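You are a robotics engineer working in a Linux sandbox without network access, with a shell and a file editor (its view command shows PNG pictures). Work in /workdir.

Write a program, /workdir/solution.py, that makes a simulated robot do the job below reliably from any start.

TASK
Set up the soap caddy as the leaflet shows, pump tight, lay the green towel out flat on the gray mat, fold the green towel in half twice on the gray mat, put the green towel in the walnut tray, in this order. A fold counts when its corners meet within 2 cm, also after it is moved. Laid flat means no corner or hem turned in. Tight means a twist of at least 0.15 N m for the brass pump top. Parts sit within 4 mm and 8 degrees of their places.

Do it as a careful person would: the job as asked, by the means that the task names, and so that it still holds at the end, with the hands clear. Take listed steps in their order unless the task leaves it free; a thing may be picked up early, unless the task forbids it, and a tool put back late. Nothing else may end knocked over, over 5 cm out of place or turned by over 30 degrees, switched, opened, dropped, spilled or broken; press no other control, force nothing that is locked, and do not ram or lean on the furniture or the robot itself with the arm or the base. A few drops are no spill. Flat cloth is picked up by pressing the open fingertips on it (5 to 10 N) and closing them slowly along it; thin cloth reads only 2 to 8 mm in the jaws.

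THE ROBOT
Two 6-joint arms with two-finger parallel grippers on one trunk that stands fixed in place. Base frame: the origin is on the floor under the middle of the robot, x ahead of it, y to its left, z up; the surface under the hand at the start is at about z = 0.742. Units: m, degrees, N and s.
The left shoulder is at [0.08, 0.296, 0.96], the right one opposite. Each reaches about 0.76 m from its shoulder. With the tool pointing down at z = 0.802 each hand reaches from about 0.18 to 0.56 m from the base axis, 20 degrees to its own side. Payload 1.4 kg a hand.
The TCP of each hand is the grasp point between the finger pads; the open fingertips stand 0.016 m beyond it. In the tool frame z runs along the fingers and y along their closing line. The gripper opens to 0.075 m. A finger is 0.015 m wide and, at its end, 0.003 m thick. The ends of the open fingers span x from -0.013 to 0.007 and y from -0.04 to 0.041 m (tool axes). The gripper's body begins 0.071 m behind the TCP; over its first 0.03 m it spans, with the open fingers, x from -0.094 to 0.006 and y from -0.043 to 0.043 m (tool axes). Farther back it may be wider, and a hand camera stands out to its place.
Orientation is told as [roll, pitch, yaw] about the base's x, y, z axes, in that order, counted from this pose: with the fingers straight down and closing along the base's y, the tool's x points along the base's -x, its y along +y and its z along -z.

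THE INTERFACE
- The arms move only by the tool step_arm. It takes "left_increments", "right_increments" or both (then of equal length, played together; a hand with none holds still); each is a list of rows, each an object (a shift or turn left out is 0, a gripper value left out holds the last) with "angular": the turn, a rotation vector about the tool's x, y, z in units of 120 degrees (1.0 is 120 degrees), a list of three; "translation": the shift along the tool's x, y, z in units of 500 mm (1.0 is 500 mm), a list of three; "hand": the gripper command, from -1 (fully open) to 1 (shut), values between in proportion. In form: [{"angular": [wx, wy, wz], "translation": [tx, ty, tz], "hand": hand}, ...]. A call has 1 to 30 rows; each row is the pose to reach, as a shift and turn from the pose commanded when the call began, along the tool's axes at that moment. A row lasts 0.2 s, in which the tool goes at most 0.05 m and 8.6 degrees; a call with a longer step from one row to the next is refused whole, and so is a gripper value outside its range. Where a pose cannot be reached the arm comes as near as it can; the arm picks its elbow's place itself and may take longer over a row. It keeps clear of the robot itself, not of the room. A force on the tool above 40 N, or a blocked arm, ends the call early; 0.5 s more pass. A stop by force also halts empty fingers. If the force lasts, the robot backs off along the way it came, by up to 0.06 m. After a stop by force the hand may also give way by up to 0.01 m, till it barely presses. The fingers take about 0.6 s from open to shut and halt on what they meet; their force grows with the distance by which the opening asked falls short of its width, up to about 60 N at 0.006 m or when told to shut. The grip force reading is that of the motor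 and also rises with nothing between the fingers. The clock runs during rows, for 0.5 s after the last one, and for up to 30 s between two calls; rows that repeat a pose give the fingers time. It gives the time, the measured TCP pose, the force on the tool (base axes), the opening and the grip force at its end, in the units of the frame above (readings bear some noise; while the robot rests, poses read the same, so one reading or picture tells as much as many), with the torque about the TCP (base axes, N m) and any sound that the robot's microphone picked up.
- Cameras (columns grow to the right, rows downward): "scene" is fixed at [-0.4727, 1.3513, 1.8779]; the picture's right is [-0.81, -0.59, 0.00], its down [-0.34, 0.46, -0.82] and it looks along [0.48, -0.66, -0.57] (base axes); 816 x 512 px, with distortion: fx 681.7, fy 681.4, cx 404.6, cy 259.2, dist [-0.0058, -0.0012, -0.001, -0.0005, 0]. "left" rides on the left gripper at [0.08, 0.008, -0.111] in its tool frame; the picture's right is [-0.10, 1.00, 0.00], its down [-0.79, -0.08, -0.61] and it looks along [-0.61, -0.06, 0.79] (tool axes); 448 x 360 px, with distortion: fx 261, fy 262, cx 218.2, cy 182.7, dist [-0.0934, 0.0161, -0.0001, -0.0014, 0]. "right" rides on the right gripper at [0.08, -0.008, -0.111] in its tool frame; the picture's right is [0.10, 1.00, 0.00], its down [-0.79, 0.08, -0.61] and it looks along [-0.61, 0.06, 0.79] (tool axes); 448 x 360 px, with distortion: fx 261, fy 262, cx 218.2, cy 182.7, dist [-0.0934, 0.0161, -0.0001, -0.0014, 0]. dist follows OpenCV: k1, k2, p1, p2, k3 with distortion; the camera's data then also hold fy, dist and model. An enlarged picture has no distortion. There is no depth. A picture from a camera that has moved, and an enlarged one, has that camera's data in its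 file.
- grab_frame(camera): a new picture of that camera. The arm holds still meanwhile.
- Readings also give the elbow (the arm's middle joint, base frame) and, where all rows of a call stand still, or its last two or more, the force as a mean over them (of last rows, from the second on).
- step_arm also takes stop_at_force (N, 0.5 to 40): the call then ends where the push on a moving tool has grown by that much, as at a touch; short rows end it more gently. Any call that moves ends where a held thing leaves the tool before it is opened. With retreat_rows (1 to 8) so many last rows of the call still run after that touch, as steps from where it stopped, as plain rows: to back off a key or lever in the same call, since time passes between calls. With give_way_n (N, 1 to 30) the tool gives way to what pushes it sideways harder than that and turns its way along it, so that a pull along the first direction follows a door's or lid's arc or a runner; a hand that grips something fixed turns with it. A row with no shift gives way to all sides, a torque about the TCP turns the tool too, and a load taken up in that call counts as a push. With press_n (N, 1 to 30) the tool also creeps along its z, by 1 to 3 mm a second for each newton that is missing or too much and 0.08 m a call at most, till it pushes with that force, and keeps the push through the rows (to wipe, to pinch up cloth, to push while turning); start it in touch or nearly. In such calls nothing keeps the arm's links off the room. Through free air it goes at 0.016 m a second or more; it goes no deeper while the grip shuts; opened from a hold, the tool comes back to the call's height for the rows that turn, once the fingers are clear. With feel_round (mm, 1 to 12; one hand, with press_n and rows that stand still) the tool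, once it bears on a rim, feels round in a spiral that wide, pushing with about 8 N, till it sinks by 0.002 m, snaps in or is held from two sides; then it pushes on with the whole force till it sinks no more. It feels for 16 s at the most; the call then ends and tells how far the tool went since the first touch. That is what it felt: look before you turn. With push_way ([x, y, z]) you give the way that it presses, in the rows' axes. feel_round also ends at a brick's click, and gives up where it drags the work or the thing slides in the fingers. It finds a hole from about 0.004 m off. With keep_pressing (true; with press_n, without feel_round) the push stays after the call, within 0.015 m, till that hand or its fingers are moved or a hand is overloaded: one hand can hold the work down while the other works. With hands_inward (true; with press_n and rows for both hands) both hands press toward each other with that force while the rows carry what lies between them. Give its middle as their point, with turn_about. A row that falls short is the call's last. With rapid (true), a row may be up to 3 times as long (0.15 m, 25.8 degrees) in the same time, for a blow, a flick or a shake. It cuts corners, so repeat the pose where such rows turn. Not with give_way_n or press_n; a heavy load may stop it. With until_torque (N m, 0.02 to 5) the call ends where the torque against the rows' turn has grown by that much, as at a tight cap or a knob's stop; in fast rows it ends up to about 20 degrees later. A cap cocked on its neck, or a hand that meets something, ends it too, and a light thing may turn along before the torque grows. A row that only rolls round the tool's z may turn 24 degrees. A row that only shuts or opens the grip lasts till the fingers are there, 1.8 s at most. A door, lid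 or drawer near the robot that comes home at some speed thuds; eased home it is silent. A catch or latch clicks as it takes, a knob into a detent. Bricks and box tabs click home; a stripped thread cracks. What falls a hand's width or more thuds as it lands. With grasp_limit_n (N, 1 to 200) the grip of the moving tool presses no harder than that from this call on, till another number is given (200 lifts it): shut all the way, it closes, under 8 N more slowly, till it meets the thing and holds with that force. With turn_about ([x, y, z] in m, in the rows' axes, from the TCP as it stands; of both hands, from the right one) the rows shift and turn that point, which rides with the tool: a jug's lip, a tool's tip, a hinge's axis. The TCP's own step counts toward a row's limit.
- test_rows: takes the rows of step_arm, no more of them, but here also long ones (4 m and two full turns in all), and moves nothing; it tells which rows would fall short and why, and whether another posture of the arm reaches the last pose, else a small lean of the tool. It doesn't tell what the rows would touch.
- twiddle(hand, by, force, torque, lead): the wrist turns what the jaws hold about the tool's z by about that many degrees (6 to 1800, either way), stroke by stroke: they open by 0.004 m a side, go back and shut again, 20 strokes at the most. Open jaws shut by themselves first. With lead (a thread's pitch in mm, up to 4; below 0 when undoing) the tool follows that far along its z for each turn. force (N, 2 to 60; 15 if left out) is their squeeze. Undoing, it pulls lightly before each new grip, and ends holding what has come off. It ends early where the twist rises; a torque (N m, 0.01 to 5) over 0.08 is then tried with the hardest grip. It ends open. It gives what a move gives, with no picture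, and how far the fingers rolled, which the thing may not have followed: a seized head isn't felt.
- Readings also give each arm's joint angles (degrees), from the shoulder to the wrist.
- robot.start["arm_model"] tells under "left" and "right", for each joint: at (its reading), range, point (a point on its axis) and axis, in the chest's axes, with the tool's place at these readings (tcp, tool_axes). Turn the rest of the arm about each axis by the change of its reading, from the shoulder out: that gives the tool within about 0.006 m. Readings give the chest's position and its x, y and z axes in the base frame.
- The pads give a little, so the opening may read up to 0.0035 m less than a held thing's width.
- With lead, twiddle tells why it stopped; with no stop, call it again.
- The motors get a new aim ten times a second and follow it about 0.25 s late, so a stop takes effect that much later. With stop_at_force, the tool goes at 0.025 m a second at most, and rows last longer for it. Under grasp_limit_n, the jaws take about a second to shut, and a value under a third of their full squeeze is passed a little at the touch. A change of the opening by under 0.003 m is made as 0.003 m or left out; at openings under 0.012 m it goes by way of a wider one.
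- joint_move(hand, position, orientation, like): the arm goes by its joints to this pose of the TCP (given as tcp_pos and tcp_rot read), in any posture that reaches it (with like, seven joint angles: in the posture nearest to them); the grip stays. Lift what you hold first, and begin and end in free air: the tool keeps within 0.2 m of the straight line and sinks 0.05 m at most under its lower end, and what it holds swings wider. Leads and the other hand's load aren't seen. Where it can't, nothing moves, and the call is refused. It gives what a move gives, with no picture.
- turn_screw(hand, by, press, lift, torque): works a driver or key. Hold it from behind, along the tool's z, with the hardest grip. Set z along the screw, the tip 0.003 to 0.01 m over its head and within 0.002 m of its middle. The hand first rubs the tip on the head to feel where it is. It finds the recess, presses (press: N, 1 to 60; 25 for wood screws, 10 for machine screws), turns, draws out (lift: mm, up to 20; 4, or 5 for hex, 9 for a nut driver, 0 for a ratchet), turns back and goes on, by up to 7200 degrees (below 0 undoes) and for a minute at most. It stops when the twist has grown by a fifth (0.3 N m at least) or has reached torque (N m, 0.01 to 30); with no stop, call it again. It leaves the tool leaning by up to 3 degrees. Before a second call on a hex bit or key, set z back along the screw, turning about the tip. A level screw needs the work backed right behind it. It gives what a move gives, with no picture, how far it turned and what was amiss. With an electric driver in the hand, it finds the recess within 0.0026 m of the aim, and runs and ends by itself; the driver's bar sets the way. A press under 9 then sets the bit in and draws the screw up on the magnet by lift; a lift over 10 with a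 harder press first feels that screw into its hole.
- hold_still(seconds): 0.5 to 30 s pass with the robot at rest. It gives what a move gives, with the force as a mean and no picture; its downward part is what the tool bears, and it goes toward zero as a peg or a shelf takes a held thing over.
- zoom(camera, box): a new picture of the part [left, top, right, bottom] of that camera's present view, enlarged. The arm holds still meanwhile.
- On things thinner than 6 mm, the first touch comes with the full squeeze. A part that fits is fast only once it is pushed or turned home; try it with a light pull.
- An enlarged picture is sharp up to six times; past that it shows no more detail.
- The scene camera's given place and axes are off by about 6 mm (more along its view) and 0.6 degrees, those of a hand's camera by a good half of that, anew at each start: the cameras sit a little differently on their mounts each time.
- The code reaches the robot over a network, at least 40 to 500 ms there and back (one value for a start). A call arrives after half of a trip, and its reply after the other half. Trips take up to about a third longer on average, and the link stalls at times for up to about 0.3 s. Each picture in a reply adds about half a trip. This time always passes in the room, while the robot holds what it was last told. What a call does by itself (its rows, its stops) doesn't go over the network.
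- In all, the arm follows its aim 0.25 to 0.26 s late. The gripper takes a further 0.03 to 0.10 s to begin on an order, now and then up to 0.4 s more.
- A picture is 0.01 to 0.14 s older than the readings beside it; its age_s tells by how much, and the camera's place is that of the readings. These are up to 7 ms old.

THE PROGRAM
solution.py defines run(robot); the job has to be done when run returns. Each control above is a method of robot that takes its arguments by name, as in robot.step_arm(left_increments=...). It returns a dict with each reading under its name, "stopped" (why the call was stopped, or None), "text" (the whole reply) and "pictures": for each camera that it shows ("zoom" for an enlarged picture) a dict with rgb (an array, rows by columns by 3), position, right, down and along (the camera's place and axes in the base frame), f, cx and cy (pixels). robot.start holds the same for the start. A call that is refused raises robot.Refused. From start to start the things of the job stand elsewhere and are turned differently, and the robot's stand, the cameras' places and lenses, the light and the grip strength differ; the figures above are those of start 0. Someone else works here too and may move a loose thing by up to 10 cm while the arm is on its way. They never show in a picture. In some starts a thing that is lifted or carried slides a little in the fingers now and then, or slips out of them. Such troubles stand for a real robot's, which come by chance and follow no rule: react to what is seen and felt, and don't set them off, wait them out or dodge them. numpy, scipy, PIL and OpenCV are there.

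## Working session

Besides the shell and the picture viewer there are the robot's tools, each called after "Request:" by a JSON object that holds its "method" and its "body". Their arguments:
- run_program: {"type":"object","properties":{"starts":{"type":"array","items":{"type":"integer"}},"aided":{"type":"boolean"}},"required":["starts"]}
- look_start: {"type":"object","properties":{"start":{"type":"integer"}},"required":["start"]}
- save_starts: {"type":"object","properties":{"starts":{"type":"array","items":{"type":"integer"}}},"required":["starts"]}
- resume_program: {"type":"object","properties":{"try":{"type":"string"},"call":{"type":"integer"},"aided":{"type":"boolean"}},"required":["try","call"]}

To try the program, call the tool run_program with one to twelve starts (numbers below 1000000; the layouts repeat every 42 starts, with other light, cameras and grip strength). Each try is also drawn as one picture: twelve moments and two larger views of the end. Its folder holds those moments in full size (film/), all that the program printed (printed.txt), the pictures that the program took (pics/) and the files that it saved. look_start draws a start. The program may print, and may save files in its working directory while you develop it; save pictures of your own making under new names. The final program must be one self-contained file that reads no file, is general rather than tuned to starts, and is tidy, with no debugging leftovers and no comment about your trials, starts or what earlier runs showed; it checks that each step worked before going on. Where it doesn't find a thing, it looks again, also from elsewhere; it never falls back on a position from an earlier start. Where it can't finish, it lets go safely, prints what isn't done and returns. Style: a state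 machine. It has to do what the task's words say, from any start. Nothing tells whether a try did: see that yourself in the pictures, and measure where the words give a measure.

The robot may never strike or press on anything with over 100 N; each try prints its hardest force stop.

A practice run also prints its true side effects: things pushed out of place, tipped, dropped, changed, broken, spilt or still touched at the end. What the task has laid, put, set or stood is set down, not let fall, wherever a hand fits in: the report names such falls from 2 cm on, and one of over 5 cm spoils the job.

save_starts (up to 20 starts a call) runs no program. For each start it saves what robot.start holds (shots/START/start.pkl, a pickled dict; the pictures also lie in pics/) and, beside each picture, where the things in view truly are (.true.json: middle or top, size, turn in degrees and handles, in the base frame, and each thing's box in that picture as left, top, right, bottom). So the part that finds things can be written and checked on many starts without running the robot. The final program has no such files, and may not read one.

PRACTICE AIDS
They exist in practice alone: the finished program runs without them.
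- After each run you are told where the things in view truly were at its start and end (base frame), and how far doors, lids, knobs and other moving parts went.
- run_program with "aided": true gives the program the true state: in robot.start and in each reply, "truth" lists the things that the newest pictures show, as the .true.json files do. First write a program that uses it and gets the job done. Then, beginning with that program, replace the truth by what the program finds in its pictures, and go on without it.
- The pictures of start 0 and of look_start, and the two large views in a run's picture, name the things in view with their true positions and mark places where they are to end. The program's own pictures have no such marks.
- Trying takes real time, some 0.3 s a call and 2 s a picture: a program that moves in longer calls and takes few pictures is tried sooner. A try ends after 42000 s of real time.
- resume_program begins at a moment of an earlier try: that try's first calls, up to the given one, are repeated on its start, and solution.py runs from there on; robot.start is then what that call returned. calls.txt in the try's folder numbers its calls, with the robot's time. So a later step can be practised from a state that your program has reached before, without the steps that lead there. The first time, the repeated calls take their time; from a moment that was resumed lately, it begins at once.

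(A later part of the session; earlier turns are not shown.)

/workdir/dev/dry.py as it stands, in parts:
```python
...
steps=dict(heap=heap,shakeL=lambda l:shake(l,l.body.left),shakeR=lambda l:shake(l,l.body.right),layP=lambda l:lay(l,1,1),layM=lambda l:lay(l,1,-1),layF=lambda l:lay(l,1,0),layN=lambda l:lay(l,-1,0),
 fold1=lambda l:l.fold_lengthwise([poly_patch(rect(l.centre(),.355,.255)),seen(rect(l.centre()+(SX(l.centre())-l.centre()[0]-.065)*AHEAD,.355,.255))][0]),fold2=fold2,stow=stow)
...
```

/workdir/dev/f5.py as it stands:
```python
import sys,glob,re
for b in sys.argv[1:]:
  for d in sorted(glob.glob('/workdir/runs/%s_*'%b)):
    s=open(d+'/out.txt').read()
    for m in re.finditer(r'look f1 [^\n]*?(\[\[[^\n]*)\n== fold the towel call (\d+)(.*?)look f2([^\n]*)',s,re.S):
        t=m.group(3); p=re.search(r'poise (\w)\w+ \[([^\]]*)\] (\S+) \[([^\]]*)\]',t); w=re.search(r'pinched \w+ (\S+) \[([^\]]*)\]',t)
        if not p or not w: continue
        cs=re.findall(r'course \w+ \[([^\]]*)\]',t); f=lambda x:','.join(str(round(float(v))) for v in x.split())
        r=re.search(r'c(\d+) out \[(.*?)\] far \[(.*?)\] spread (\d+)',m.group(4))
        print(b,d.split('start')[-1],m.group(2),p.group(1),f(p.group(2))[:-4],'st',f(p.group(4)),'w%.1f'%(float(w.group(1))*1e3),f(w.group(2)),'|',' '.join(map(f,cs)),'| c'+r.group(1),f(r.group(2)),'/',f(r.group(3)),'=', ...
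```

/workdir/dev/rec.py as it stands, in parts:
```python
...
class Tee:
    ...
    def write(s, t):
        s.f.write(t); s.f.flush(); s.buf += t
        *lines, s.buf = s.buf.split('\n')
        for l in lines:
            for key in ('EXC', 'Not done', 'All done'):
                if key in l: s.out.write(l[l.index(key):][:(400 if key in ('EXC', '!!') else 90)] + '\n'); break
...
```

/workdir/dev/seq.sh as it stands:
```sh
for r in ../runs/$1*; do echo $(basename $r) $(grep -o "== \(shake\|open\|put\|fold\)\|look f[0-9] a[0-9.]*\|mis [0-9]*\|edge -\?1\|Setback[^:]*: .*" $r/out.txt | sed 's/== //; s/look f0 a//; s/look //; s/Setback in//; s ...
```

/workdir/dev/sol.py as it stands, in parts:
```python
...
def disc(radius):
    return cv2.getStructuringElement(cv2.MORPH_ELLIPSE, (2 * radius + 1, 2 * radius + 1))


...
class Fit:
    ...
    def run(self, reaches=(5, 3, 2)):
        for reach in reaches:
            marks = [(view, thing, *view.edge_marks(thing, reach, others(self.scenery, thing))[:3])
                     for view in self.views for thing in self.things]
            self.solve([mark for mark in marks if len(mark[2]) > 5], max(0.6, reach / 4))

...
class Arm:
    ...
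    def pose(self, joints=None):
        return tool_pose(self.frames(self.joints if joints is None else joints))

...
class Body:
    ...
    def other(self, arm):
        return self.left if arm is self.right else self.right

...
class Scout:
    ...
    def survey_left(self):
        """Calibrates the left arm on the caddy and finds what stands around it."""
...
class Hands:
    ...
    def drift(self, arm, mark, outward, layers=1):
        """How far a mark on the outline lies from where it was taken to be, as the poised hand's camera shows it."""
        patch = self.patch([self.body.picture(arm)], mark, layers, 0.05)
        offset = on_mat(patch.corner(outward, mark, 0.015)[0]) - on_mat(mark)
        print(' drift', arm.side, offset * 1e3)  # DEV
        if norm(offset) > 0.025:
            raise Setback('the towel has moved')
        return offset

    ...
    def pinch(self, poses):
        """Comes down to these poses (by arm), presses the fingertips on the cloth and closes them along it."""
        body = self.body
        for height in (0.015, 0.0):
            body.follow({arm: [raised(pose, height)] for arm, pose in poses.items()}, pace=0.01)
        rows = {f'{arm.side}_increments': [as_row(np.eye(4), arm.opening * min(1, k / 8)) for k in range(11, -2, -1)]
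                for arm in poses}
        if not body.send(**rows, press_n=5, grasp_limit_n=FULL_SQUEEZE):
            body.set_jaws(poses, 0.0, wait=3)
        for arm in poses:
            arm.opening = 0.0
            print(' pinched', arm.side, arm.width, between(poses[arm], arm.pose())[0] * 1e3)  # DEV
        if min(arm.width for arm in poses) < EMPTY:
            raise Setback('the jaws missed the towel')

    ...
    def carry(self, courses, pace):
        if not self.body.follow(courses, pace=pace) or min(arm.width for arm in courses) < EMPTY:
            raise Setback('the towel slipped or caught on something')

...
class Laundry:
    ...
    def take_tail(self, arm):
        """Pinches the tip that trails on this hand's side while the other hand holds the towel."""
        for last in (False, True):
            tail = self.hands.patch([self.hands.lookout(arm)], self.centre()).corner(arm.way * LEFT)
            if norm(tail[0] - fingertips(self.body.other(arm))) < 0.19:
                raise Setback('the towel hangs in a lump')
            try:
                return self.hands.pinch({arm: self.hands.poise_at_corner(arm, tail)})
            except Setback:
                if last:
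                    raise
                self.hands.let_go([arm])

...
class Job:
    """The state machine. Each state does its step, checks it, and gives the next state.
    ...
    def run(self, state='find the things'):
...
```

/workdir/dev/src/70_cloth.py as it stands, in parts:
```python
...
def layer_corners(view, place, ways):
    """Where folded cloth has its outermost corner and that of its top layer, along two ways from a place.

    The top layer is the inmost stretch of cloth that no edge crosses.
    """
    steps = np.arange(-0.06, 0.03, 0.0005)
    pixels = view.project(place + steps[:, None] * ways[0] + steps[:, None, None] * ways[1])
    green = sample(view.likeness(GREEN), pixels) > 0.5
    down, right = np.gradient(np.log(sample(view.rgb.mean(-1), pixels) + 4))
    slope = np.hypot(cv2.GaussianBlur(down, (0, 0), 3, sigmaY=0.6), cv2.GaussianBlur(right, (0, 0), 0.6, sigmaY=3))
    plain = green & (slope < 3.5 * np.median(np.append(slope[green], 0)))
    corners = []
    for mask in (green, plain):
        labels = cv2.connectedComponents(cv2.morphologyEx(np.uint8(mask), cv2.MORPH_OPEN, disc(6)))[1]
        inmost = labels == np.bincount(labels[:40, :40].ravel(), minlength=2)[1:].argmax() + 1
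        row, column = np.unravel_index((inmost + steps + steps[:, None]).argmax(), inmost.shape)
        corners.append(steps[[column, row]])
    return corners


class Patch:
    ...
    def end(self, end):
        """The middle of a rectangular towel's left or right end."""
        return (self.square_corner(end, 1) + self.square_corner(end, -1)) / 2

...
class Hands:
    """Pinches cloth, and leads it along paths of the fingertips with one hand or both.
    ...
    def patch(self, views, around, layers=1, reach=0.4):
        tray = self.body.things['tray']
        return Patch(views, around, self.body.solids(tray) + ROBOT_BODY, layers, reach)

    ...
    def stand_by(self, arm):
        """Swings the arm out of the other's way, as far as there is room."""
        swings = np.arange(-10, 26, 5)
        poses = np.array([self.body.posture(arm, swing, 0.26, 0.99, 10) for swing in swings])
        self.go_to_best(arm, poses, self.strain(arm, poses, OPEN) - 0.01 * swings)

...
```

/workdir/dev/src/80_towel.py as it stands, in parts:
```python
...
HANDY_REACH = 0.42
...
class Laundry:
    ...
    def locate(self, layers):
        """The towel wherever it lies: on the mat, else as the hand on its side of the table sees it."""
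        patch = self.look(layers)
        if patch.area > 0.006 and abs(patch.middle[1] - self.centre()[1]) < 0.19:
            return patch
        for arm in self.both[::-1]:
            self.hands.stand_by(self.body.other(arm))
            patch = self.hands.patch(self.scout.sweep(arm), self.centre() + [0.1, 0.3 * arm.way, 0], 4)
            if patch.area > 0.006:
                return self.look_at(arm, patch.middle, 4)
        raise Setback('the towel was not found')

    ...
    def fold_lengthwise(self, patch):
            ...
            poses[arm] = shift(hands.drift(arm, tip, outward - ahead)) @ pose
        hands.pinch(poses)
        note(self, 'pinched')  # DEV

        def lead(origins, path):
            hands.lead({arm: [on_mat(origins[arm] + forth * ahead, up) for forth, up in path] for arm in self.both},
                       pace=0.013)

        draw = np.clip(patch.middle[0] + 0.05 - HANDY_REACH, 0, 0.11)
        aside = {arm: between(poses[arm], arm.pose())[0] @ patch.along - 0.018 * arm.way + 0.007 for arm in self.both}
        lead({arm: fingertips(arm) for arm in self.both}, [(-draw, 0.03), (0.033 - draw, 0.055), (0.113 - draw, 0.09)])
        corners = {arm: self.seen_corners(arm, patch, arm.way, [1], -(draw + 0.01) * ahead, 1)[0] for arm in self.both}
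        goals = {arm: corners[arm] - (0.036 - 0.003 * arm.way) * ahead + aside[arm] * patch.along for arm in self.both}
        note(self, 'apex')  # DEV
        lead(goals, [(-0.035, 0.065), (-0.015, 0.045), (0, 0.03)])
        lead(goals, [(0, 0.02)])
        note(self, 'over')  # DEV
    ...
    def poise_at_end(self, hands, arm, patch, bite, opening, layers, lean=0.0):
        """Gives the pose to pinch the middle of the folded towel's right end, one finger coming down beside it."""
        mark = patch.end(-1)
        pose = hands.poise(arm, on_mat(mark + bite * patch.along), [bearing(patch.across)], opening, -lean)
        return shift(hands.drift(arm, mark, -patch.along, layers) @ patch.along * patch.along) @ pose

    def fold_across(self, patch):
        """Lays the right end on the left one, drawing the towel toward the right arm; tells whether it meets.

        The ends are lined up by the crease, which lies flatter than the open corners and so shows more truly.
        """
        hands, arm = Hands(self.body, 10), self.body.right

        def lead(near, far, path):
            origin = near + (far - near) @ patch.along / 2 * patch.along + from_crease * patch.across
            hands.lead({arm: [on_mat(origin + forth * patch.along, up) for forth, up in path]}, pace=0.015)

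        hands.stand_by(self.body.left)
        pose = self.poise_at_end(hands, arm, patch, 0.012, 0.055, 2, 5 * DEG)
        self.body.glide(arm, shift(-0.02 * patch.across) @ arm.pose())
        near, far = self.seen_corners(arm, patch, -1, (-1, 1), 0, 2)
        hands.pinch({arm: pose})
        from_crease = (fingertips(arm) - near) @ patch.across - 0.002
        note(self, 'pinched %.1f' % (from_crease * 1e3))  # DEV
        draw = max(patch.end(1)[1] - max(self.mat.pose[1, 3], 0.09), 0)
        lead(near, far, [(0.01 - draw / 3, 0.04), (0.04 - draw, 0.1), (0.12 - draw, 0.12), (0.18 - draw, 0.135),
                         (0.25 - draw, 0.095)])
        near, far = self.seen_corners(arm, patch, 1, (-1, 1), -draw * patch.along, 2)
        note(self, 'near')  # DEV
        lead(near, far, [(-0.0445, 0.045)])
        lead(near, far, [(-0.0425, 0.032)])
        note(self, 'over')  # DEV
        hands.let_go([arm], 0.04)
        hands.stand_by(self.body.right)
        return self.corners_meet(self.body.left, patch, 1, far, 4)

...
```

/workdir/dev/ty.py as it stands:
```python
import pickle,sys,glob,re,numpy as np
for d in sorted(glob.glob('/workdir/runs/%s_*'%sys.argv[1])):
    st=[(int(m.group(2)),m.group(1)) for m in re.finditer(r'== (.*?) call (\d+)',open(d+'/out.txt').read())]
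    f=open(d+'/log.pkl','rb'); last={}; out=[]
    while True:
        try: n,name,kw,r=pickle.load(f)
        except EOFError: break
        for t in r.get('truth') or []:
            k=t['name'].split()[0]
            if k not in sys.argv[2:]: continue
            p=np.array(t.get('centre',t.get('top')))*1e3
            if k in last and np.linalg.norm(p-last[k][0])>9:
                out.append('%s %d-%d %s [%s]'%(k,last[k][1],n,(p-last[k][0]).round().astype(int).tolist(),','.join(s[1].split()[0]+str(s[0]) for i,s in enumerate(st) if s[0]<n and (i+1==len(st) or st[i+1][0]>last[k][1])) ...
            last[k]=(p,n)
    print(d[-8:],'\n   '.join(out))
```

```bash
cd /workdir/dev; export OMP_NUM_THREADS=1; cat > /tmp/e.py <<'E'
T='/workdir/dev/src/80_towel.py'; C='/workdir/dev/src/70_cloth.py'
s=open(C).read()
s=s.replace("slope < 3.5 * np.median","slope < 3.2 * np.median").replace("cv2.connectedComponents(cv2.morphologyEx(np.uint8(mask), cv2.MORPH_OPEN, disc(6)))[1]","cv2.connectedComponents(cv2.erode(np.uint8(mask), disc(8)))[1]")
s=s.replace("corners.append(steps[[column, row]])","corners.append(steps[[column, row]] + 0.004)")
open(C,'w').write(s)
s=open(T).read()
s=s.replace("""        hands, arm = Hands(self.body, 10), self.body.right
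""","""        hands, arm = Hands(self.body, 10), self.body.right
        arm = getattr(self, 'folder', arm)  # DEV
""").replace("hands.stand_by(self.body.left)\n        pose = self.poise_at_end(hands, arm, patch, 0.012","hands.stand_by(self.body.other(arm))\n        pose = self.poise_at_end(hands, arm, patch, 0.012")
s=s.replace("max(self.mat.pose[1, 3], 0.09), 0)\n","max(self.mat.pose[1, 3], 0.09), 0)\n        if arm.way > 0: draw = max(patch.end(1)[1] - 0.235, 0)  # DEV\n")
s=s.replace("draw = np.clip(patch.middle[0] + 0.05 - HANDY_REACH, 0, 0.11)","draw = np.clip(patch.middle[0] + 0.065 - HANDY_REACH, 0, 0.125)")
s=s.replace("patch, 1, far, 4)","patch, 1, far - 0.008 * patch.along, 4)")
open(T,'w').write(s)
E
python /tmp/e.py; python build.py lib; sed -i 's/^SX=.*/SX=lambda c:c[0]+.06-np.clip(c[0]+.065-.42,0,.125)/' dry.py; python dry.py fold1 | sed 's/pinched [a-z]* 0.004 \[[^]]*\]//g' | cut -c1-250
cat > t_twice.py <<'E'
def main(rec):
    j=Job(rec); j.scout.survey_left(); l=j.laundry; f=l.fold_across; n=[]; S=int(os.getcwd().split('start')[-1])//42
    def g(p):
        l.folder=j.body.left if l.mat.pose[1,3]>.13 and (len(n)+S)%2 else j.body.right
        n.append(f(p)); print('verdict',n[-1]); return n[-1] and len(n)>2
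    l.fold_across=g; j.TOWEL_TRIES=24; j.run('find the tray')
E
sh mk.sh t_twice.py
```

```text
(0.355, 0.155) fold1 poise left [262.5 296.5 742 ] 4.7 [0 5.] poise right [262.5 -16.5 742 ] 0.1 [ 0 -0.]   left [0 0.] right [0 0.] left [0 0.] right [0 0.] left [0 0.] right [0 0.] left [0 0.] right [ 0 10.]slant 3 slant 3 
(0.355, -0.045) fold1 poise left [262.5 116 742 ] 0.2 [ 0 -0.] poise right [ 262.5 -197  742 ] 0.6 [ 0 -0.]   left [0 0.] right [0 0.] left [0 0.] right [0 0.] left [0 0.] right [0 0.] left [0 0.] right [0 0.]slant 3 slant 3 
(0.405, -0.095) fold1 poise left [295.8 71 742 ] 0.2 [ 0 -0.] poise right [ 295.8 -242  742 ] 0.6 [ 0 -0.]   left [0 0.] right [0 0.] left [0 0.] right [0 0.] left [0 0.] right [0 0.] left [0 0.] right [0 0.]slant 3 slant 3 
(0.455, 0.155) fold1 poise left [328.2 296.5 742 ] 0.7 [ 0 -0.] poise right [328.2 -16.5 742 ] 0.2 [ 0 -0.]   left [0 0.] right [0 0.] left [0 0.] right [0 0.] left [0 0.] right [0 0.] left [0 0.] right [ 0 10.]slant 3 slant 3 
(0.455, -0.045) fold1 poise left [328.2 116 742 ] 0.3 [ 0 -0.] poise right [ 328.2 -197  742 ] 0.4 [ 0 -0.]   left [0 0.] right [0 0.] left [0 0.] right [0 0.] left [0 0.] right [0 0.] left [0 0.] right [0 0.]slant 3 slant 3 
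(0.505, 0.005) fold1 poise left [375.5 161 742 ] 0.4 [ 0 -0.] poise right [ 375.5 -152  742 ] 0.4 [ 0 -0.]   left [0 0.] right [0 0.] left [0 0.] right [0 0.] left [0 0.] right [0 0.] left [0 0.] right [0 0.]slant 3 slant 3 
(0.455, 0.055) fold1 poise left [328.2 206 742 ] 0.5 [ 0 -0.] poise right [ 328.2 -107  742 ] 0.3 [ 0 -0.]   left [0 0.] right [0 0.] left [0 0.] right [0 0.] left [0 0.] right [0 0.] left [0 0.] right [0 0.]slant 3 slant 7 
(0.355, 0.105) fold1 poise left [262.5 251 742 ] 2.0 [0 5.] poise right [262.5 -62 742 ] 0.1 [ 0 -0.]   left [0 0.] right [0 0.] left [0 0.] right [0 0.] left [0 0.] right [0 0.] left [0 0.] right [0 0.]slant 3 slant 3 
(0.355, 0.055) fold1 poise left [262.5 206 742 ] 0.6 [ 0 -0.] poise right [ 262.5 -107  742 ] 0.2 [ 0 -0.]   left [0 0.] right [0 0.] left [0 0.] right [0 0.] left [0 0.] right [0 0.] left [0 0.] right [0 0.]slant 3 slant 7 
(0.455, 0.105) fold1 poise left [328.2 251 742 ] 0.6 [ 0 -0.] poise right [328.2 -62 742 ] 0.2 [ 0 -0.]   left [0 0.] right [0 0.] left [0 0.] right [0 0.] left [0 0.] right [0 0.] left [0 0.] right [0 0.]slant 3 slant 3 
```

Request:
{"method": "run_program", "body": {"starts": [187,198,207,229,240,171,172,179,193,205,170,182], "aided": true}}

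```text
start 187: the program ran to its end; ended at 1220 s after 605 calls; force stops 0; side effects: none; picture: runs/063_start187/film.png
truly, at the start (base frame, m): square soap bottle middle [0.176, 0.631, 0.785], turned 9.0 degrees; votive candle middle [0.294, 0.575, 0.765], turned 88.0 degrees; soap dish middle [0.206, 0.536, 0.749], turned 12.0 degrees; guest soap middle [0.236, 0.412, 0.751], turned 1.0 degrees; brass pump top middle [0.351, 0.57, 0.759], turned -7.0 degrees; green towel middle [0.53, -0.187, 0.762], its own corners [[0.528, -0.093, 0.743], [0.472, -0.185, 0.743], [0.465, -0.245, 0.766], [0.588, -0.112, 0.743]], 33% lying open; gray mat top [0.355, 0.155, 0.742], turned -90.0 degrees; walnut tray top [0.294, -0.233, 0.746], turned -74.0 degrees; marble soap caddy middle [0.35, 0.46, 0.751], turned -90.0 degrees; pump stand middle [0.399, 0.583, 0.76], turned -90.0 degrees; walnut tray middle [0.294, -0.233, 0.751], turned -74.0 degrees
truly, at the end (base frame, m): square soap bottle middle [0.176, 0.631, 0.785], turned 9.0 degrees; votive candle middle [0.294, 0.575, 0.765], turned 88.0 degrees; soap dish middle [0.206, 0.536, 0.749], turned 12.0 degrees; guest soap middle [0.236, 0.412, 0.751], turned 1.0 degrees; brass pump top middle [0.351, 0.57, 0.759], turned -7.0 degrees; green towel middle [0.294, -0.23, 0.759], its own corners [[0.328, -0.129, 0.759], [0.323, -0.13, 0.754], [0.326, -0.133, 0.749], [0.325, -0.136, 0.769]], 26% lying open; gray mat top [0.355, 0.155, 0.742], turned -90.0 degrees; walnut tray top [0.294, -0.233, 0.746], turned -74.0 degrees; walnut tray middle [0.294, -0.233, 0.751], turned -74.0 degrees; marble soap caddy middle [0.35, 0.46, 0.751], turned -90.0 degrees; pump stand middle [0.399,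 0.583, 0.76], turned -90.0 degrees; soap caddy leaflet middle [0.695, 0.258, 0.873], turned -90.0 degrees
All done

start 198: the program ran to its end; ended at 1119 s after 556 calls; force stops 0; side effects: none; picture: runs/063_start198/film.png
truly, at the start (base frame, m): square soap bottle middle [0.461, 0.659, 0.785], turned -119.0 degrees; votive candle middle [0.306, 0.636, 0.765], turned -6.0 degrees; soap dish middle [0.315, 0.554, 0.749], turned 0.0 degrees; guest soap middle [0.308, 0.441, 0.751], turned -32.0 degrees; brass pump top middle [0.6, 0.509, 0.755], turned 55.0 degrees; green towel middle [0.595, -0.207, 0.757], its own corners [[0.562, -0.124, 0.746], [0.517, -0.233, 0.743], [0.583, -0.356, 0.743], [0.702, -0.163, 0.743]], 41% lying open; walnut tray top [0.424, -0.212, 0.746], turned -92.0 degrees; walnut tray middle [0.424, -0.212, 0.751], turned -92.0 degrees; marble soap caddy middle [0.45, 0.46, 0.751], turned -90.0 degrees
truly, at the end (base frame, m): square soap bottle middle [0.461, 0.659, 0.785], turned -119.0 degrees; votive candle middle [0.306, 0.636, 0.765], turned -6.0 degrees; soap dish middle [0.315, 0.554, 0.749], turned 0.0 degrees; guest soap middle [0.308, 0.441, 0.751], turned -32.0 degrees; brass pump top middle [0.6, 0.509, 0.755], turned 55.0 degrees; green towel middle [0.421, -0.208, 0.759], its own corners [[0.472, -0.124, 0.749], [0.486, -0.127, 0.773], [0.485, -0.116, 0.759], [0.47, -0.125, 0.755]], 27% lying open; gray mat top [0.455, 0.155, 0.742], turned -90.0 degrees; walnut tray top [0.424, -0.212, 0.746], turned -92.0 degrees; walnut tray middle [0.424, -0.212, 0.751], turned -92.0 degrees; marble soap caddy middle [0.45, 0.46, 0.751], turned -90.0 degrees; pump stand middle [0.499, 0.583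, 0.76], turned -90.0 degrees
All done

start 207: the program ran to its end; ended at 1471 s after 748 calls; force stops 0; side effects: none; picture: runs/063_start207/film.png
truly, at the start (base frame, m): square soap bottle middle [0.229, 0.662, 0.785], turned -5.0 degrees; votive candle middle [0.221, 0.473, 0.765], turned -93.0 degrees; soap dish middle [0.242, 0.585, 0.749], turned -12.0 degrees; guest soap middle [0.21, 0.4, 0.751], turned 13.0 degrees; brass pump top middle [0.505, 0.511, 0.759], turned -128.0 degrees; green towel middle [0.548, -0.214, 0.759], its own corners [[0.513, -0.127, 0.743], [0.497, -0.239, 0.743], [0.525, -0.322, 0.765], [0.603, -0.108, 0.743]], 34% lying open; gray mat top [0.355, 0.155, 0.742], turned -90.0 degrees; walnut tray top [0.32, -0.202, 0.746], turned -85.0 degrees; marble soap caddy middle [0.35, 0.46, 0.751], turned -90.0 degrees; walnut tray middle [0.32, -0.202, 0.751], turned -85.0 degrees; pump stand middle [0.491, 0.474, 0.76], turned -113.0 degrees
truly, at the end (base frame, m): square soap bottle middle [0.229, 0.662, 0.785], turned -5.0 degrees; votive candle middle [0.221, 0.473, 0.765], turned -93.0 degrees; soap dish middle [0.242, 0.585, 0.749], turned -12.0 degrees; guest soap middle [0.211, 0.409, 0.751], turned 13.0 degrees; brass pump top middle [0.505, 0.511, 0.759], turned -128.0 degrees; green towel middle [0.307, 0.124, 0.749], its own corners [[0.326, -0.089, 0.743], [0.455, 0.223, 0.747], [0.237, 0.34, 0.754], [0.309, 0.041, 0.745]], 64% lying open; gray mat top [0.355, 0.155, 0.742], turned -90.0 degrees; walnut tray top [0.318, -0.21, 0.746], turned -86.0 degrees; walnut tray middle [0.318, -0.21, 0.751], turned -86.0 degrees; marble soap caddy middle [0.35, 0.46, 0.751], turned -90.0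 degrees; pump stand middle [0.491, 0.474, 0.76], turned -113.0 degrees; soap caddy leaflet middle [0.699, 0.286, 0.873], turned -95.0 degrees
Not done: towel flat on the mat, first fold, second fold, towel neatly in the tray

start 229: the program ran to its end; ended at 1424 s after 724 calls; force stops 0; side effects: none; picture: runs/063_start229/film.png
truly, at the start (base frame, m): square soap bottle middle [0.176, 0.631, 0.785], turned 9.0 degrees; votive candle middle [0.294, 0.575, 0.765], turned 88.0 degrees; soap dish middle [0.206, 0.536, 0.749], turned 12.0 degrees; guest soap middle [0.236, 0.412, 0.751], turned 1.0 degrees; brass pump top middle [0.351, 0.57, 0.759], turned -7.0 degrees; green towel middle [0.53, -0.187, 0.762], its own corners [[0.528, -0.093, 0.743], [0.472, -0.185, 0.743], [0.465, -0.245, 0.766], [0.588, -0.112, 0.743]], 33% lying open; gray mat top [0.355, 0.155, 0.742], turned -90.0 degrees; walnut tray top [0.294, -0.233, 0.746], turned -74.0 degrees; marble soap caddy middle [0.35, 0.46, 0.751], turned -90.0 degrees; pump stand middle [0.399, 0.583, 0.76], turned -90.0 degrees; walnut tray middle [0.294, -0.233, 0.751], turned -74.0 degrees
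truly, at the end (base frame, m): square soap bottle middle [0.176, 0.631, 0.785], turned 9.0 degrees; votive candle middle [0.294, 0.575, 0.765], turned 88.0 degrees; soap dish middle [0.206, 0.536, 0.749], turned 12.0 degrees; guest soap middle [0.236, 0.412, 0.751], turned 1.0 degrees; brass pump top middle [0.351, 0.57, 0.759], turned -7.0 degrees; green towel middle [0.349, 0.236, 0.766], its own corners [[0.382, 0.178, 0.793], [0.412, 0.193, 0.765], [0.409, 0.183, 0.773], [0.42, 0.2, 0.774]], 17% lying open; gray mat top [0.355, 0.155, 0.742], turned -90.0 degrees; walnut tray top [0.294, -0.233, 0.746], turned -74.0 degrees; walnut tray middle [0.294, -0.233, 0.751], turned -74.0 degrees; marble soap caddy middle [0.35, 0.46, 0.751], turned -90.0 degrees; pump stand middle [0.399, 0.583, 0.76], turned -90.0 degrees; soap caddy leaflet middle [0.695, 0.258, 0.873], turned -90.0 degrees
Not done: towel flat on the mat, first fold, second fold, towel neatly in the tray

start 240: the program ran to its end; ended at 1283 s after 630 calls; force stops 0; side effects: none; picture: runs/063_start240/film.png
truly, at the start (base frame, m): square soap bottle middle [0.461, 0.659, 0.785], turned -119.0 degrees; votive candle middle [0.306, 0.636, 0.765], turned -6.0 degrees; soap dish middle [0.315, 0.554, 0.749], turned 0.0 degrees; guest soap middle [0.308, 0.441, 0.751], turned -32.0 degrees; brass pump top middle [0.6, 0.509, 0.755], turned 55.0 degrees; green towel middle [0.595, -0.207, 0.757], its own corners [[0.562, -0.124, 0.746], [0.517, -0.233, 0.743], [0.583, -0.356, 0.743], [0.702, -0.163, 0.743]], 41% lying open; gray mat top [0.455, 0.155, 0.742], turned -90.0 degrees; walnut tray top [0.424, -0.212, 0.746], turned -92.0 degrees; walnut tray middle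 [0.424, -0.212, 0.751], turned -92.0 degrees; marble soap caddy middle [0.45, 0.46, 0.751], turned -90.0 degrees; pump stand middle [0.499, 0.583, 0.76], turned -90.0 degrees
truly, at the end (base frame, m): square soap bottle middle [0.461, 0.659, 0.785], turned -119.0 degrees; votive candle middle [0.306, 0.636, 0.765], turned -6.0 degrees; soap dish middle [0.315, 0.554, 0.749], turned 0.0 degrees; guest soap middle [0.308, 0.441, 0.751], turned -32.0 degrees; brass pump top middle [0.6, 0.509, 0.755], turned 55.0 degrees; green towel middle [0.402, 0.259, 0.766], its own corners [[0.365, 0.263, 0.744], [0.361, 0.252, 0.745], [0.377, 0.307, 0.751], [0.396, 0.317, 0.745]], 21% lying open; gray mat top [0.455, 0.155, 0.742], turned -90.0 degrees; walnut tray top [0.424, -0.212, 0.746], turned -92.0 degrees; walnut tray middle [0.424, -0.212, 0.751], turned -92.0 degrees; marble soap caddy middle [0.45, 0.46, 0.751], turned -90.0 degrees; pump stand middle [0.499, 0.583, 0.76], turned -90.0 degrees
Not done: towel flat on the mat, first fold, second fold, towel neatly in the tray

start 171: the program ran to its end; ended at 1371 s after 594 calls; force stops 0; side effects: none; picture: runs/063_start171/film.png
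truly, at the start (base frame, m): square soap bottle middle [0.317, 0.604, 0.785], turned -43.0 degrees; votive candle middle [0.236, 0.513, 0.765], turned -90.0 degrees; soap dish middle [0.413, 0.559, 0.749], turned -70.0 degrees; guest soap middle [0.205, 0.641, 0.751], turned 151.0 degrees; brass pump top middle [0.533, 0.527, 0.784], turned -17.0 degrees; green towel middle [0.538, -0.296, 0.76], its own corners [[0.531, -0.191, 0.743], [0.48, -0.298, 0.743], [0.46, -0.419, 0.774], [0.618, -0.216, 0.745]], 38% lying open; gray mat top [0.355, 0.105, 0.742], turned -90.0 degrees; walnut tray top [0.301, -0.278, 0.746], turned -105.0 degrees; marble soap caddy middle [0.35, 0.41, 0.751], turned -90.0 degrees; walnut tray middle [0.301, -0.278, 0.751], turned -105.0 degrees; pump stand middle [0.524, 0.53, 0.76], turned -107.0 degrees
truly, at the end (base frame, m): square soap bottle middle [0.317, 0.604, 0.785], turned -43.0 degrees; votive candle middle [0.236, 0.513, 0.765], turned -90.0 degrees; soap dish middle [0.413, 0.559, 0.749], turned -70.0 degrees; guest soap middle [0.205, 0.641, 0.751], turned 151.0 degrees; brass pump top middle [0.533, 0.527, 0.784], turned -17.0 degrees; green towel middle [0.306, -0.28, 0.758], its own corners [[0.389, -0.21, 0.761], [0.389, -0.211, 0.755], [0.389, -0.217, 0.749], [0.379, -0.216, 0.773]], 26% lying open; gray mat top [0.355, 0.105, 0.742], turned -90.0 degrees; walnut tray top [0.301, -0.278, 0.746], turned -105.0 degrees; walnut tray middle [0.301, -0.278, 0.751], turned -105.0 degrees; marble soap caddy middle [0.35, 0.41, 0.751], turned -90.0 degrees; soap caddy leaflet middle [0.664, 0.21, 0.873], turned -77.0 degrees; pump stand middle [0.524, 0.53, 0.76], turned -107.0 degrees
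All done

start 172: the program ran to its end; ended at 1549 s after 660 calls; force stops 0; side effects: none; picture: runs/063_start172/film.png
truly, at the start (base frame, m): square soap bottle middle [0.349, 0.62, 0.785], turned 114.0 degrees; votive candle middle [0.246, 0.445, 0.765], turned -106.0 degrees; soap dish middle [0.336, 0.527, 0.749], turned 6.0 degrees; guest soap middle [0.263, 0.375, 0.751], turned -1.0 degrees; brass pump top middle [0.55, 0.603, 0.755], turned -77.0 degrees; green towel middle [0.556, -0.275, 0.763], its own corners [[0.581, -0.181, 0.743], [0.505, -0.261, 0.743], [0.453, -0.378, 0.771], [0.63, -0.212, 0.743]], 34% lying open; gray mat top [0.405, 0.105, 0.742], turned -90.0 degrees; walnut tray top [0.311, -0.254, 0.746], turned -87.0 degrees; marble soap caddy middle [0.4, 0.41, 0.751], turned -90.0 degrees; pump stand middle [0.449, 0.533, 0.76], turned -90.0 degrees; walnut tray middle [0.311, -0.254, 0.751], turned -87.0 degrees
truly, at the end (base frame, m): square soap bottle middle [0.349, 0.62, 0.785], turned 114.0 degrees; votive candle middle [0.246, 0.445, 0.765], turned -106.0 degrees; soap dish middle [0.336, 0.527, 0.749], turned 6.0 degrees; guest soap middle [0.263, 0.375, 0.751], turned -1.0 degrees; brass pump top middle [0.55, 0.603, 0.755], turned -77.0 degrees; green towel middle [0.315, -0.246, 0.759], its own corners [[0.377, -0.154, 0.754], [0.368, -0.162, 0.761], [0.365, -0.172, 0.771], [0.374, -0.151, 0.749]], 26% lying open; gray mat top [0.405, 0.105, 0.742], turned -90.0 degrees; walnut tray top [0.311, -0.254, 0.746], turned -87.0 degrees; walnut tray middle [0.311, -0.254, 0.751], turned -87.0 degrees; marble soap caddy middle [0.4, 0.41, 0.751], turned -90.0 degrees; pump stand middle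 [0.449, 0.533, 0.76], turned -90.0 degrees; soap caddy leaflet middle [0.718, 0.323, 0.873], turned -90.0 degrees
Not done: towel neatly in the tray

start 179: the program ran to its end; ended at 1613 s after 738 calls; force stops 0; side effects: none; picture: runs/063_start179/film.png
truly, at the start (base frame, m): square soap bottle middle [0.358, 0.628, 0.785], turned 11.0 degrees; votive candle middle [0.301, 0.439, 0.765], turned -65.0 degrees; soap dish middle [0.307, 0.554, 0.749], turned -1.0 degrees; guest soap middle [0.319, 0.368, 0.751], turned -10.0 degrees; brass pump top middle [0.479, 0.624, 0.755], turned 40.0 degrees; green towel middle [0.613, -0.298, 0.758], its own corners [[0.58, -0.21, 0.743], [0.562, -0.32, 0.743], [0.584, -0.387, 0.762], [0.64, -0.189, 0.743]], 34% lying open; gray mat top [0.455, 0.105, 0.742], turned -90.0 degrees; walnut tray top [0.376, -0.259, 0.746], turned -88.0 degrees; walnut tray middle [0.376, -0.259, 0.751], turned -88.0 degrees; marble soap caddy middle [0.45, 0.41, 0.751], turned -90.0 degrees; pump stand middle [0.499, 0.533, 0.76], turned -90.0 degrees
truly, at the end (base frame, m): square soap bottle middle [0.358, 0.628, 0.785], turned 11.0 degrees; votive candle middle [0.301, 0.439, 0.765], turned -65.0 degrees; soap dish middle [0.307, 0.554, 0.749], turned -1.0 degrees; guest soap middle [0.319, 0.368, 0.751], turned -10.0 degrees; brass pump top middle [0.479, 0.624, 0.755], turned 40.0 degrees; green towel middle [0.383, -0.258, 0.758], its own corners [[0.447, -0.176, 0.755], [0.448, -0.172, 0.766], [0.449, -0.184, 0.771], [0.448, -0.177, 0.749]], 26% lying open; gray mat top [0.455, 0.105, 0.742], turned -90.0 degrees; walnut tray top [0.376, -0.259, 0.746], turned -88.0 degrees; walnut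 tray middle [0.376, -0.259, 0.751], turned -88.0 degrees; marble soap caddy middle [0.45, 0.41, 0.751], turned -90.0 degrees; pump stand middle [0.499, 0.533, 0.76], turned -90.0 degrees
All done

start 193: the program ran to its end; ended at 1948 s after 805 calls; force stops 0; side effects: none; picture: runs/063_start193/film.png
truly, at the start (base frame, m): square soap bottle middle [0.273, 0.539, 0.785], turned 72.0 degrees; votive candle middle [0.259, 0.463, 0.765], turned -108.0 degrees; soap dish middle [0.359, 0.638, 0.749], turned 141.0 degrees; guest soap middle [0.243, 0.357, 0.751], turned 1.0 degrees; brass pump top middle [0.539, 0.515, 0.755], turned -65.0 degrees; green towel middle [0.55, -0.257, 0.761], its own corners [[0.522, -0.164, 0.743], [0.488, -0.275, 0.743], [0.529, -0.305, 0.786], [0.589, -0.159, 0.743]], 35% lying open; gray mat top [0.405, 0.105, 0.742], turned -90.0 degrees; walnut tray top [0.339, -0.244, 0.746], turned -85.0 degrees; marble soap caddy middle [0.4, 0.41, 0.751], turned -90.0 degrees; pump stand middle [0.449, 0.533, 0.76], turned -90.0 degrees; walnut tray middle [0.339, -0.244, 0.751], turned -85.0 degrees
truly, at the end (base frame, m): square soap bottle middle [0.273, 0.539, 0.785], turned 72.0 degrees; votive candle middle [0.259, 0.463, 0.765], turned -108.0 degrees; soap dish middle [0.359, 0.638, 0.749], turned 141.0 degrees; guest soap middle [0.243, 0.357, 0.751], turned 1.0 degrees; brass pump top middle [0.539, 0.515, 0.755], turned -65.0 degrees; green towel middle [0.429, 0.081, 0.746], its own corners [[0.503, -0.074, 0.745], [0.553, 0.256, 0.751], [0.298, 0.251, 0.745], [0.324, -0.106, 0.745]], 89% lying open; gray mat top [0.405, 0.105, 0.742], turned -90.0 degrees; walnut tray top [0.338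, -0.248, 0.746], turned -86.0 degrees; walnut tray middle [0.338, -0.248, 0.751], turned -86.0 degrees; marble soap caddy middle [0.4, 0.41, 0.751], turned -90.0 degrees; pump stand middle [0.449, 0.533, 0.76], turned -90.0 degrees
Not done: towel flat on the mat, first fold, second fold, towel neatly in the tray

start 205: the program ran to its end; ended at 1398 s after 657 calls; force stops 0; side effects: none; picture: runs/063_start205/film.png
truly, at the start (base frame, m): square soap bottle middle [0.382, 0.474, 0.785], turned -42.0 degrees; votive candle middle [0.285, 0.478, 0.765], turned -137.0 degrees; soap dish middle [0.218, 0.355, 0.749], turned 17.0 degrees; brass pump top middle [0.441, 0.374, 0.755], turned 131.0 degrees; green towel middle [0.54, -0.435, 0.761], its own corners [[0.538, -0.345, 0.743], [0.488, -0.442, 0.743], [0.477, -0.514, 0.763], [0.616, -0.349, 0.743]], 33% lying open; gray mat top [0.355, -0.045, 0.742], turned -90.0 degrees; walnut tray top [0.263, -0.415, 0.746], turned -86.0 degrees; pump stand middle [0.399, 0.383, 0.76], turned -90.0 degrees; marble soap caddy middle [0.35, 0.26, 0.751], turned -90.0 degrees; walnut tray middle [0.263, -0.415, 0.751], turned -86.0 degrees
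truly, at the end (base frame, m): square soap bottle middle [0.382, 0.474, 0.785], turned -42.0 degrees; votive candle middle [0.285, 0.478, 0.765], turned -137.0 degrees; soap dish middle [0.218, 0.355, 0.749], turned 17.0 degrees; brass pump top middle [0.441, 0.374, 0.755], turned 131.0 degrees; green towel middle [0.389, -0.377, 0.763], its own corners [[0.477, -0.332, 0.767], [0.478, -0.323, 0.75], [0.476, -0.323, 0.756], [0.478, -0.321, 0.763]], 25% lying open; gray mat top [0.355, -0.045, 0.742], turned -90.0 degrees; walnut tray top [0.369, -0.345, 0.747], turned -21.0 degrees; marble soap caddy middle [0.35, 0.26, 0.751], turned -90.0 degrees; walnut tray middle [0.369, -0.345, 0.752], turned -21.0 degrees; pump stand middle [0.399, 0.383, 0.76], turned -90.0 degrees; soap caddy leaflet middle [0.624, 0.228, 0.873], turned -91.0 degrees
All done

start 170: the program ran to its end; ended at 1568 s after 741 calls; force stops 0; side effects: none; picture: runs/063_start170/film.png
truly, at the start (base frame, m): square soap bottle middle [0.558, 0.449, 0.785], turned -113.0 degrees; votive candle middle [0.386, 0.5, 0.765], turned 49.0 degrees; soap dish middle [0.296, 0.512, 0.749], turned -178.0 degrees; guest soap middle [0.265, 0.345, 0.751], turned 9.0 degrees; brass pump top middle [0.537, 0.58, 0.755], turned -14.0 degrees; green towel middle [0.565, -0.304, 0.76], its own corners [[0.577, -0.208, 0.743], [0.514, -0.298, 0.743], [0.47, -0.414, 0.761], [0.648, -0.229, 0.743]], 36% lying open; gray mat top [0.405, 0.055, 0.742], turned -90.0 degrees; walnut tray top [0.352, -0.334, 0.746], turned -107.0 degrees; marble soap caddy middle [0.4, 0.36, 0.751], turned -90.0 degrees; walnut tray middle [0.352, -0.334, 0.751], turned -107.0 degrees; pump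 stand middle [0.474, 0.529, 0.76], turned -98.0 degrees
truly, at the end (base frame, m): square soap bottle middle [0.558, 0.449, 0.785], turned -113.0 degrees; votive candle middle [0.386, 0.5, 0.765], turned 49.0 degrees; soap dish middle [0.296, 0.512, 0.749], turned -178.0 degrees; guest soap middle [0.265, 0.345, 0.751], turned 9.0 degrees; brass pump top middle [0.537, 0.58, 0.755], turned -14.0 degrees; green towel middle [0.424, 0.051, 0.748], its own corners [[0.49, 0.229, 0.754], [0.48, -0.125, 0.759], [0.477, -0.132, 0.745], [0.489, 0.227, 0.745]], 52% lying open; gray mat top [0.405, 0.055, 0.742], turned -90.0 degrees; walnut tray top [0.352, -0.334, 0.746], turned -107.0 degrees; walnut tray middle [0.352, -0.334, 0.751], turned -107.0 degrees; marble soap caddy middle [0.4, 0.36, 0.751], turned -90.0 degrees; pump stand middle [0.474, 0.529, 0.76], turned -98.0 degrees; soap caddy leaflet middle [0.728, 0.231, 0.873], turned -96.0 degrees
Not done: first fold, second fold, towel neatly in the tray

start 182: the program ran to its end; ended at 1856 s after 751 calls; force stops 0; side effects: none; picture: runs/063_start182/film.png
truly, at the start (base frame, m): square soap bottle middle [0.646, 0.379, 0.785], turned 95.0 degrees; votive candle middle [0.345, 0.326, 0.765], turned -92.0 degrees; soap dish middle [0.423, 0.425, 0.749], turned -4.0 degrees; guest soap middle [0.369, 0.264, 0.751], turned -4.0 degrees; brass pump top middle [0.431, 0.54, 0.755], turned 115.0 degrees; green towel middle [0.664, -0.381, 0.759], its own corners [[0.678, -0.288, 0.743], [0.609, -0.37, 0.743], [0.566, -0.475, 0.775], [0.764, -0.311, 0.743]], 37% lying open; gray mat top [0.505, 0.005, 0.742], turned -90.0 degrees; walnut tray top [0.457, -0.381, 0.746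], turned -82.0 degrees; walnut tray middle [0.457, -0.381, 0.751], turned -82.0 degrees; pump stand middle [0.549, 0.433, 0.76], turned -90.0 degrees; marble soap caddy middle [0.5, 0.31, 0.751], turned -90.0 degrees
truly, at the end (base frame, m): square soap bottle middle [0.646, 0.379, 0.785], turned 95.0 degrees; votive candle middle [0.345, 0.326, 0.765], turned -92.0 degrees; soap dish middle [0.423, 0.425, 0.749], turned -4.0 degrees; guest soap middle [0.369, 0.264, 0.751], turned -4.0 degrees; brass pump top middle [0.431, 0.54, 0.755], turned 115.0 degrees; green towel middle [0.465, -0.384, 0.758], its own corners [[0.52, -0.301, 0.767], [0.51, -0.289, 0.749], [0.513, -0.291, 0.754], [0.515, -0.288, 0.763]], 27% lying open; gray mat top [0.505, 0.005, 0.742], turned -90.0 degrees; walnut tray top [0.457, -0.381, 0.746], turned -82.0 degrees; walnut tray middle [0.457, -0.381, 0.751], turned -82.0 degrees; marble soap caddy middle [0.5, 0.31, 0.751], turned -90.0 degrees; pump stand middle [0.549, 0.433, 0.76], turned -90.0 degrees
All done
```

```bash
cd /workdir/dev; sed -i "s/'=',r.group(4))/'=',r.group(4),''.join(re.findall(r'peek (.*)|\$',t)[:1]).replace('. ',',').replace(' ','').replace('.',''),'V' if 'verdict True' in t else 'X')/" f5.py; python f5.py 063 | cut -c5- | sort -k3,3 -s
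```

```text
187 342 l 423,-23 st 1,-10 w6.7 2,5,2 | 0,0 0,0 0,0 | c0 -3,2,9,-8 / 4,4,-2,-6 = 17 [18,-8]/20 V
198 383 l 455,-18 st 1,-15 w7.4 2,5,3 | 0,0 0,0 0,0 | c0 -3,5,4,-5 / 3,2,-2,-3 = 12 [9,-1]/13 V
207 453 l 413,-25 st 1,-10 w8.9 1,5,1 | 0,0 0,0 0,0 | c10 6,6,8,-19 / 5,7,-1,-11 = 31 [8,-5]/34 X
229 688 l 414,-22 st 0,-5 w6.3 1,4,0 | 0,0 0,0 0,0 | c31 3,3,18,-23 / 5,6,-7,-3 = 41 [22,-14]/40 X
240 266 l 413,-26 st 1,-10 w8.3 3,5,1 | 0,0 0,0 0,0 | c0 1,4,4,-8 / 1,2,-2,-1 = 12 [9,-2]/13 V
240 526 l 421,-22 st 1,-10 w7.3 2,5,1 | 0,0 0,0 0,0 | c25 4,7,9,-21 / 2,1,-3,0 = 30 [9,-3]/28 X
170 168 r 412,-116 st 0,0 w8.6 3,8,1 | 0,10 0,10 0,10 | c0 -3,-2,10,-5 / -3,0,2,2 = 15 [20,5]/15 X
171 173 r 427,-67 st 0,0 w8.7 2,7,0 | 0,10 0,20 0,20 | c0 -1,7,1,-8 / -1,-2,4,-1 = 15 [4,9]/13 V
171 337 r 433,-67 st 0,0 w6.7 1,7,1 | 0,10 0,10 0,10 | c1 -6,3,7,-4 / 5,3,-3,-4 = 15 [8,3]/11 V
171 551 r 435,-70 st 0,0 w8.5 0,9,1 | 0,10 0,20 0,20 | c0 -3,4,3,-3 / 2,3,3,-9 = 13 [6,-1]/14 V
172 174 r 417,-67 st 0,0 w10.1 0,10,2 | 0,10 0,20 0,20 | c0 0,4,5,-9 / -3,-2,2,3 = 14 [14,5]/14 V
172 518 r 439,-71 st 0,0 w7.2 0,11,2 | 0,10 0,20 0,20 | c0 -4,-1,5,0 / -3,-1,3,1 = 11 [9,6]/8 V
172 617 r 437,-64 st 0,0 w7.7 -1,10,2 | 0,10 0,10 0,10 | c0 -4,4,3,-3 / 8,6,-3,-11 = 19 [10,2]/20 V
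179 206 r 421,-81 st 0,0 w8.4 1,8,2 | 0,10 0,20 0,20 | c0 -2,2,6,-7 / 2,1,-2,-1 = 13 [7,-6]/14 V
179 401 r 442,-65 st 0,0 w7.5 0,9,3 | 0,20 0,20 0,20 | c0 -6,1,5,-1 / 4,4,1,-9 = 14 [7,-8]/14 V
179 695 r 429,-69 st 0,0 w7.2 1,7,3 | 0,10 0,20 0,20 | c0 -3,2,6,-6 / 3,0,0,-2 = 12 [10,1]/14 V
182 222 r 462,-154 st 0,0 w8.8 1,9,1 | 0,10 0,20 0,20 | c0 -2,4,3,-5 / 5,2,0,-6 = 12 [10,0]/14 V
182 350 r 439,-154 st 0,0 w10.8 1,8,0 | 0,10 0,20 0,20 | c8 1,2,5,-9 / 0,0,0,1 = 14 [6,-4]/14 V
182 708 r 420,-155 st 0,0 w8.9 3,8,1 | 0,10 0,10 0,10 | c0 3,0,6,-9 / -3,0,1,2 = 15 [13,-5]/16 V
187 174 r 419,-21 st 0,0 w9.1 2,10,2 | 0,20 0,30 0,30 | c2 -2,3,7,-8 / -7,-8,6,9 = 21 [14,17]/15 X
187 562 r 436,-24 st 0,-5 w7.5 2,10,2 | 0,20 0,30 0,30 | c0 -5,4,3,-3 / -1,-1,4,-1 = 9 [5,6]/9 V
193 265 r 420,-62 st 0,0 w9.0 1,10,0 | 0,10 0,10 0,10 | c0 -8,-7,18,-4 / -3,-4,3,4 = 26 [34,7]/21 X
193 431 r 435,-69 st 0,0 w7.8 0,9,0 | 0,10 0,10 0,10 | c0 -4,4,5,-6 / 5,3,-2,-5 = 13 [9,2]/15 V
198 252 r 437,-23 st 0,0 w7.2 1,6,1 | 0,20 0,30 0,30 | c0 -6,1,9,-4 / -5,-7,6,6 = 18 [10,8]/13 V
198 513 r 423,-19 st 0,0 w8.7 1,7,1 | 0,20 0,20 0,20 | c0 -5,0,7,-3 / -6,-7,8,6 = 18 [11,9]/12 V
205 175 r 425,-202 st 0,0 w7.5 0,8,-1 | 0,0 0,10 0,10 | c0 5,9,2,-15 / -2,-2,-1,4 = 24 [10,-6]/24 X
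205 460 r 436,-197 st 0,0 w7.0 -1,6,-1 | 0,0 0,10 0,10 | c0 -2,4,3,-4 / 2,1,0,-3 = 9 [8,-6]/7 V
205 595 r 420,-203 st 0,0 w8.3 -1,7,-1 | 0,0 0,10 0,10 | c0 0,2,3,-6 / 0,-1,0,1 = 9 [9,-5]/9 V
207 229 r 417,-30 st 0,0 w7.4 1,9,2 | 0,20 0,30 0,30 | c1 -4,2,4,-3 / -10,-7,7,9 = 19 [6,10]/9 V
207 624 r 404,-21 st 0,0 w10.7 3,12,2 | 0,20 0,30 0,30 | c0 -7,-7,16,-2 / -5,-5,3,7 = 25 [27,3]/19 X
240 418 r 432,-21 st 0,0 w8.3 2,8,0 | 0,20 0,30 0,30 | c0 -5,1,7,-3 / -5,-5,4,6 = 16 [8,5]/10 V
```

```bash
cd /workdir/dev
python ty.py 063 walnut marble | awk '{print substr($0,1,110)}' | head -30; sh seq.sh 063 2000 | sed 's/"[a-zA-Z ]*"://g; s/the towel hangs in a lump/LUMP/g; s/the jaws missed the towel/MISS/g; s/the towel slipped or caught on something/SLIP/g; s/the towel has moved/MOVED/g; s/ m[0-9]*//g; s/fold //g; s/ a[01]\.[0-9]*//g; s/0\.//g; s/063_start//; s/  / /g'
```

```text
start170 
start171 
start172 
start179 
start182 
start187 
start193 
start198 
start205 walnut 266-267 [-37, 27, -5] [open260]
   walnut 268-269 [22, 3, 50] [open260]
   walnut 269-270 [82, 66, 169] [open260]
   walnut 270-271 [-139, 4, -1] [open260]
   walnut 272-273 [218, 19, -229] [open260]
   walnut 289-290 [-12, 50, -6] [shake284]
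   walnut 290-291 [20, 239, 323] [shake284]
   walnut 291-292 [27, -335, -255] [shake284]
   walnut 299-300 [-52, 40, 1] [shake284]
   walnut 300-301 [-2, -21, -5] [shake284]
   walnut 301-302 [0, -19, -3] [shake284]
   walnut 302-303 [1, -17, -5] [shake284]
   walnut 303-304 [196, 22, 127] [shake284]
   walnut 305-306 [-205, 14, -216] [shake284]
   walnut 377-378 [6, -5, -5] [shake339]
start207 walnut 237-238 [-1, -8, -5] [fold229]
start229 
start240 
170 29 S 57 O 99 f1 f2 S the left hand lacks the reach or the room 24 S the left hand lacks the reach or the room 23 S LUMP 19 S 53 O 91 F 94 B 94 F 94 B 93 F 86 B 87 F 85 S 55 O 91 F 92 B 84 F 84 B 95 F 98 fold
171 31 S 47 O 97 f1 f2 S LUMP 30 S 59 O 97 f1 f2 S 58 O 94 F 95 B 95 F 94 B 95 F 97 f1 f2 put
172 31 S 49 O 99 f1 f2 S LUMP 23 S 55 O 97 F 98 f1 S 57 O 96 F 98 f1 f2 S 56 O 98 f1 f2 put
179 27 S LUMP 28 S LUMP 26 S 55 O 97 f1 f2 S 53 O 81 F 80 B 95 F 97 f1 f2 S 53 O 87 F 90 B 90 MISS 88 B 94 F 97 f1 f2 put
182 30 S 57 O 97 f1 f2 S LUMP 26 S 56 O 97 f1 f2 S LUMP 22 S 52 O 80 F 92 B 90 F 93 B 90 F 90 B 91 F 97 f1 f2 put
187 27 S 58 O 96 f1 f2 S 55 O 97 F 98 F 98 f1 f2 S 56 O 59 S 57 O 95 F 97 f1 f2 put
193 28 S 53 O 46 S 55 O 97 f1 f2 S LUMP 20 S 57 O 97 f1 f2 S LUMP 18 S LUMP 24 S 47 O 63 S 50 O 90 F 95 B 88 F 88 B 87 F 95 B 89 F
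198 34 S 58 O 89 MISS 95 B 86 F 97 f1 f2 S LUMP 24 S 56 O 98 f1 f2 S LUMP 19 S LUMP 22 S 55 O 99 f1 f2 put
205 28 S 59 O 97 f1 f2 S LUMP 20 S 57 O 40 S 32 S LUMP 23 S 55 O 91 F 97 f1 f2 S LUMP 19 S 68 O 97 f1 f2 put
207 29 S 50 O 96 B 92 F 99 f1 f2 S LUMP 26 S 56 O 98 F 97 f1 f2 S LUMP 26 S MISS 26 S 55 O 93 F 98 f1 f2 S LUMP 27 S LUMP 25 S MOVED 25 S 61 open MISS
229 27 S 59 O 94 F 96 F 96 MOVED 96 B 94 F 96 MOVED 96 B 96 F 96 S 54 O 95 F 94 B 94 F 95 B 95 F 96 F 95 S 58 O 97 MOVED 96 f1 f2 S LUMP
240 33 S LUMP 20 S LUMP 26 S LUMP 21 S 66 O 97 B 91 F 97 f1 f2 S 59 O 96 F 99 f1 f2 S 51 O 98 f1 f2 S LUMP 26 S LUMP 22 S MOVED 23 S LUMP 17 S MOVED 17 S LUMP
```

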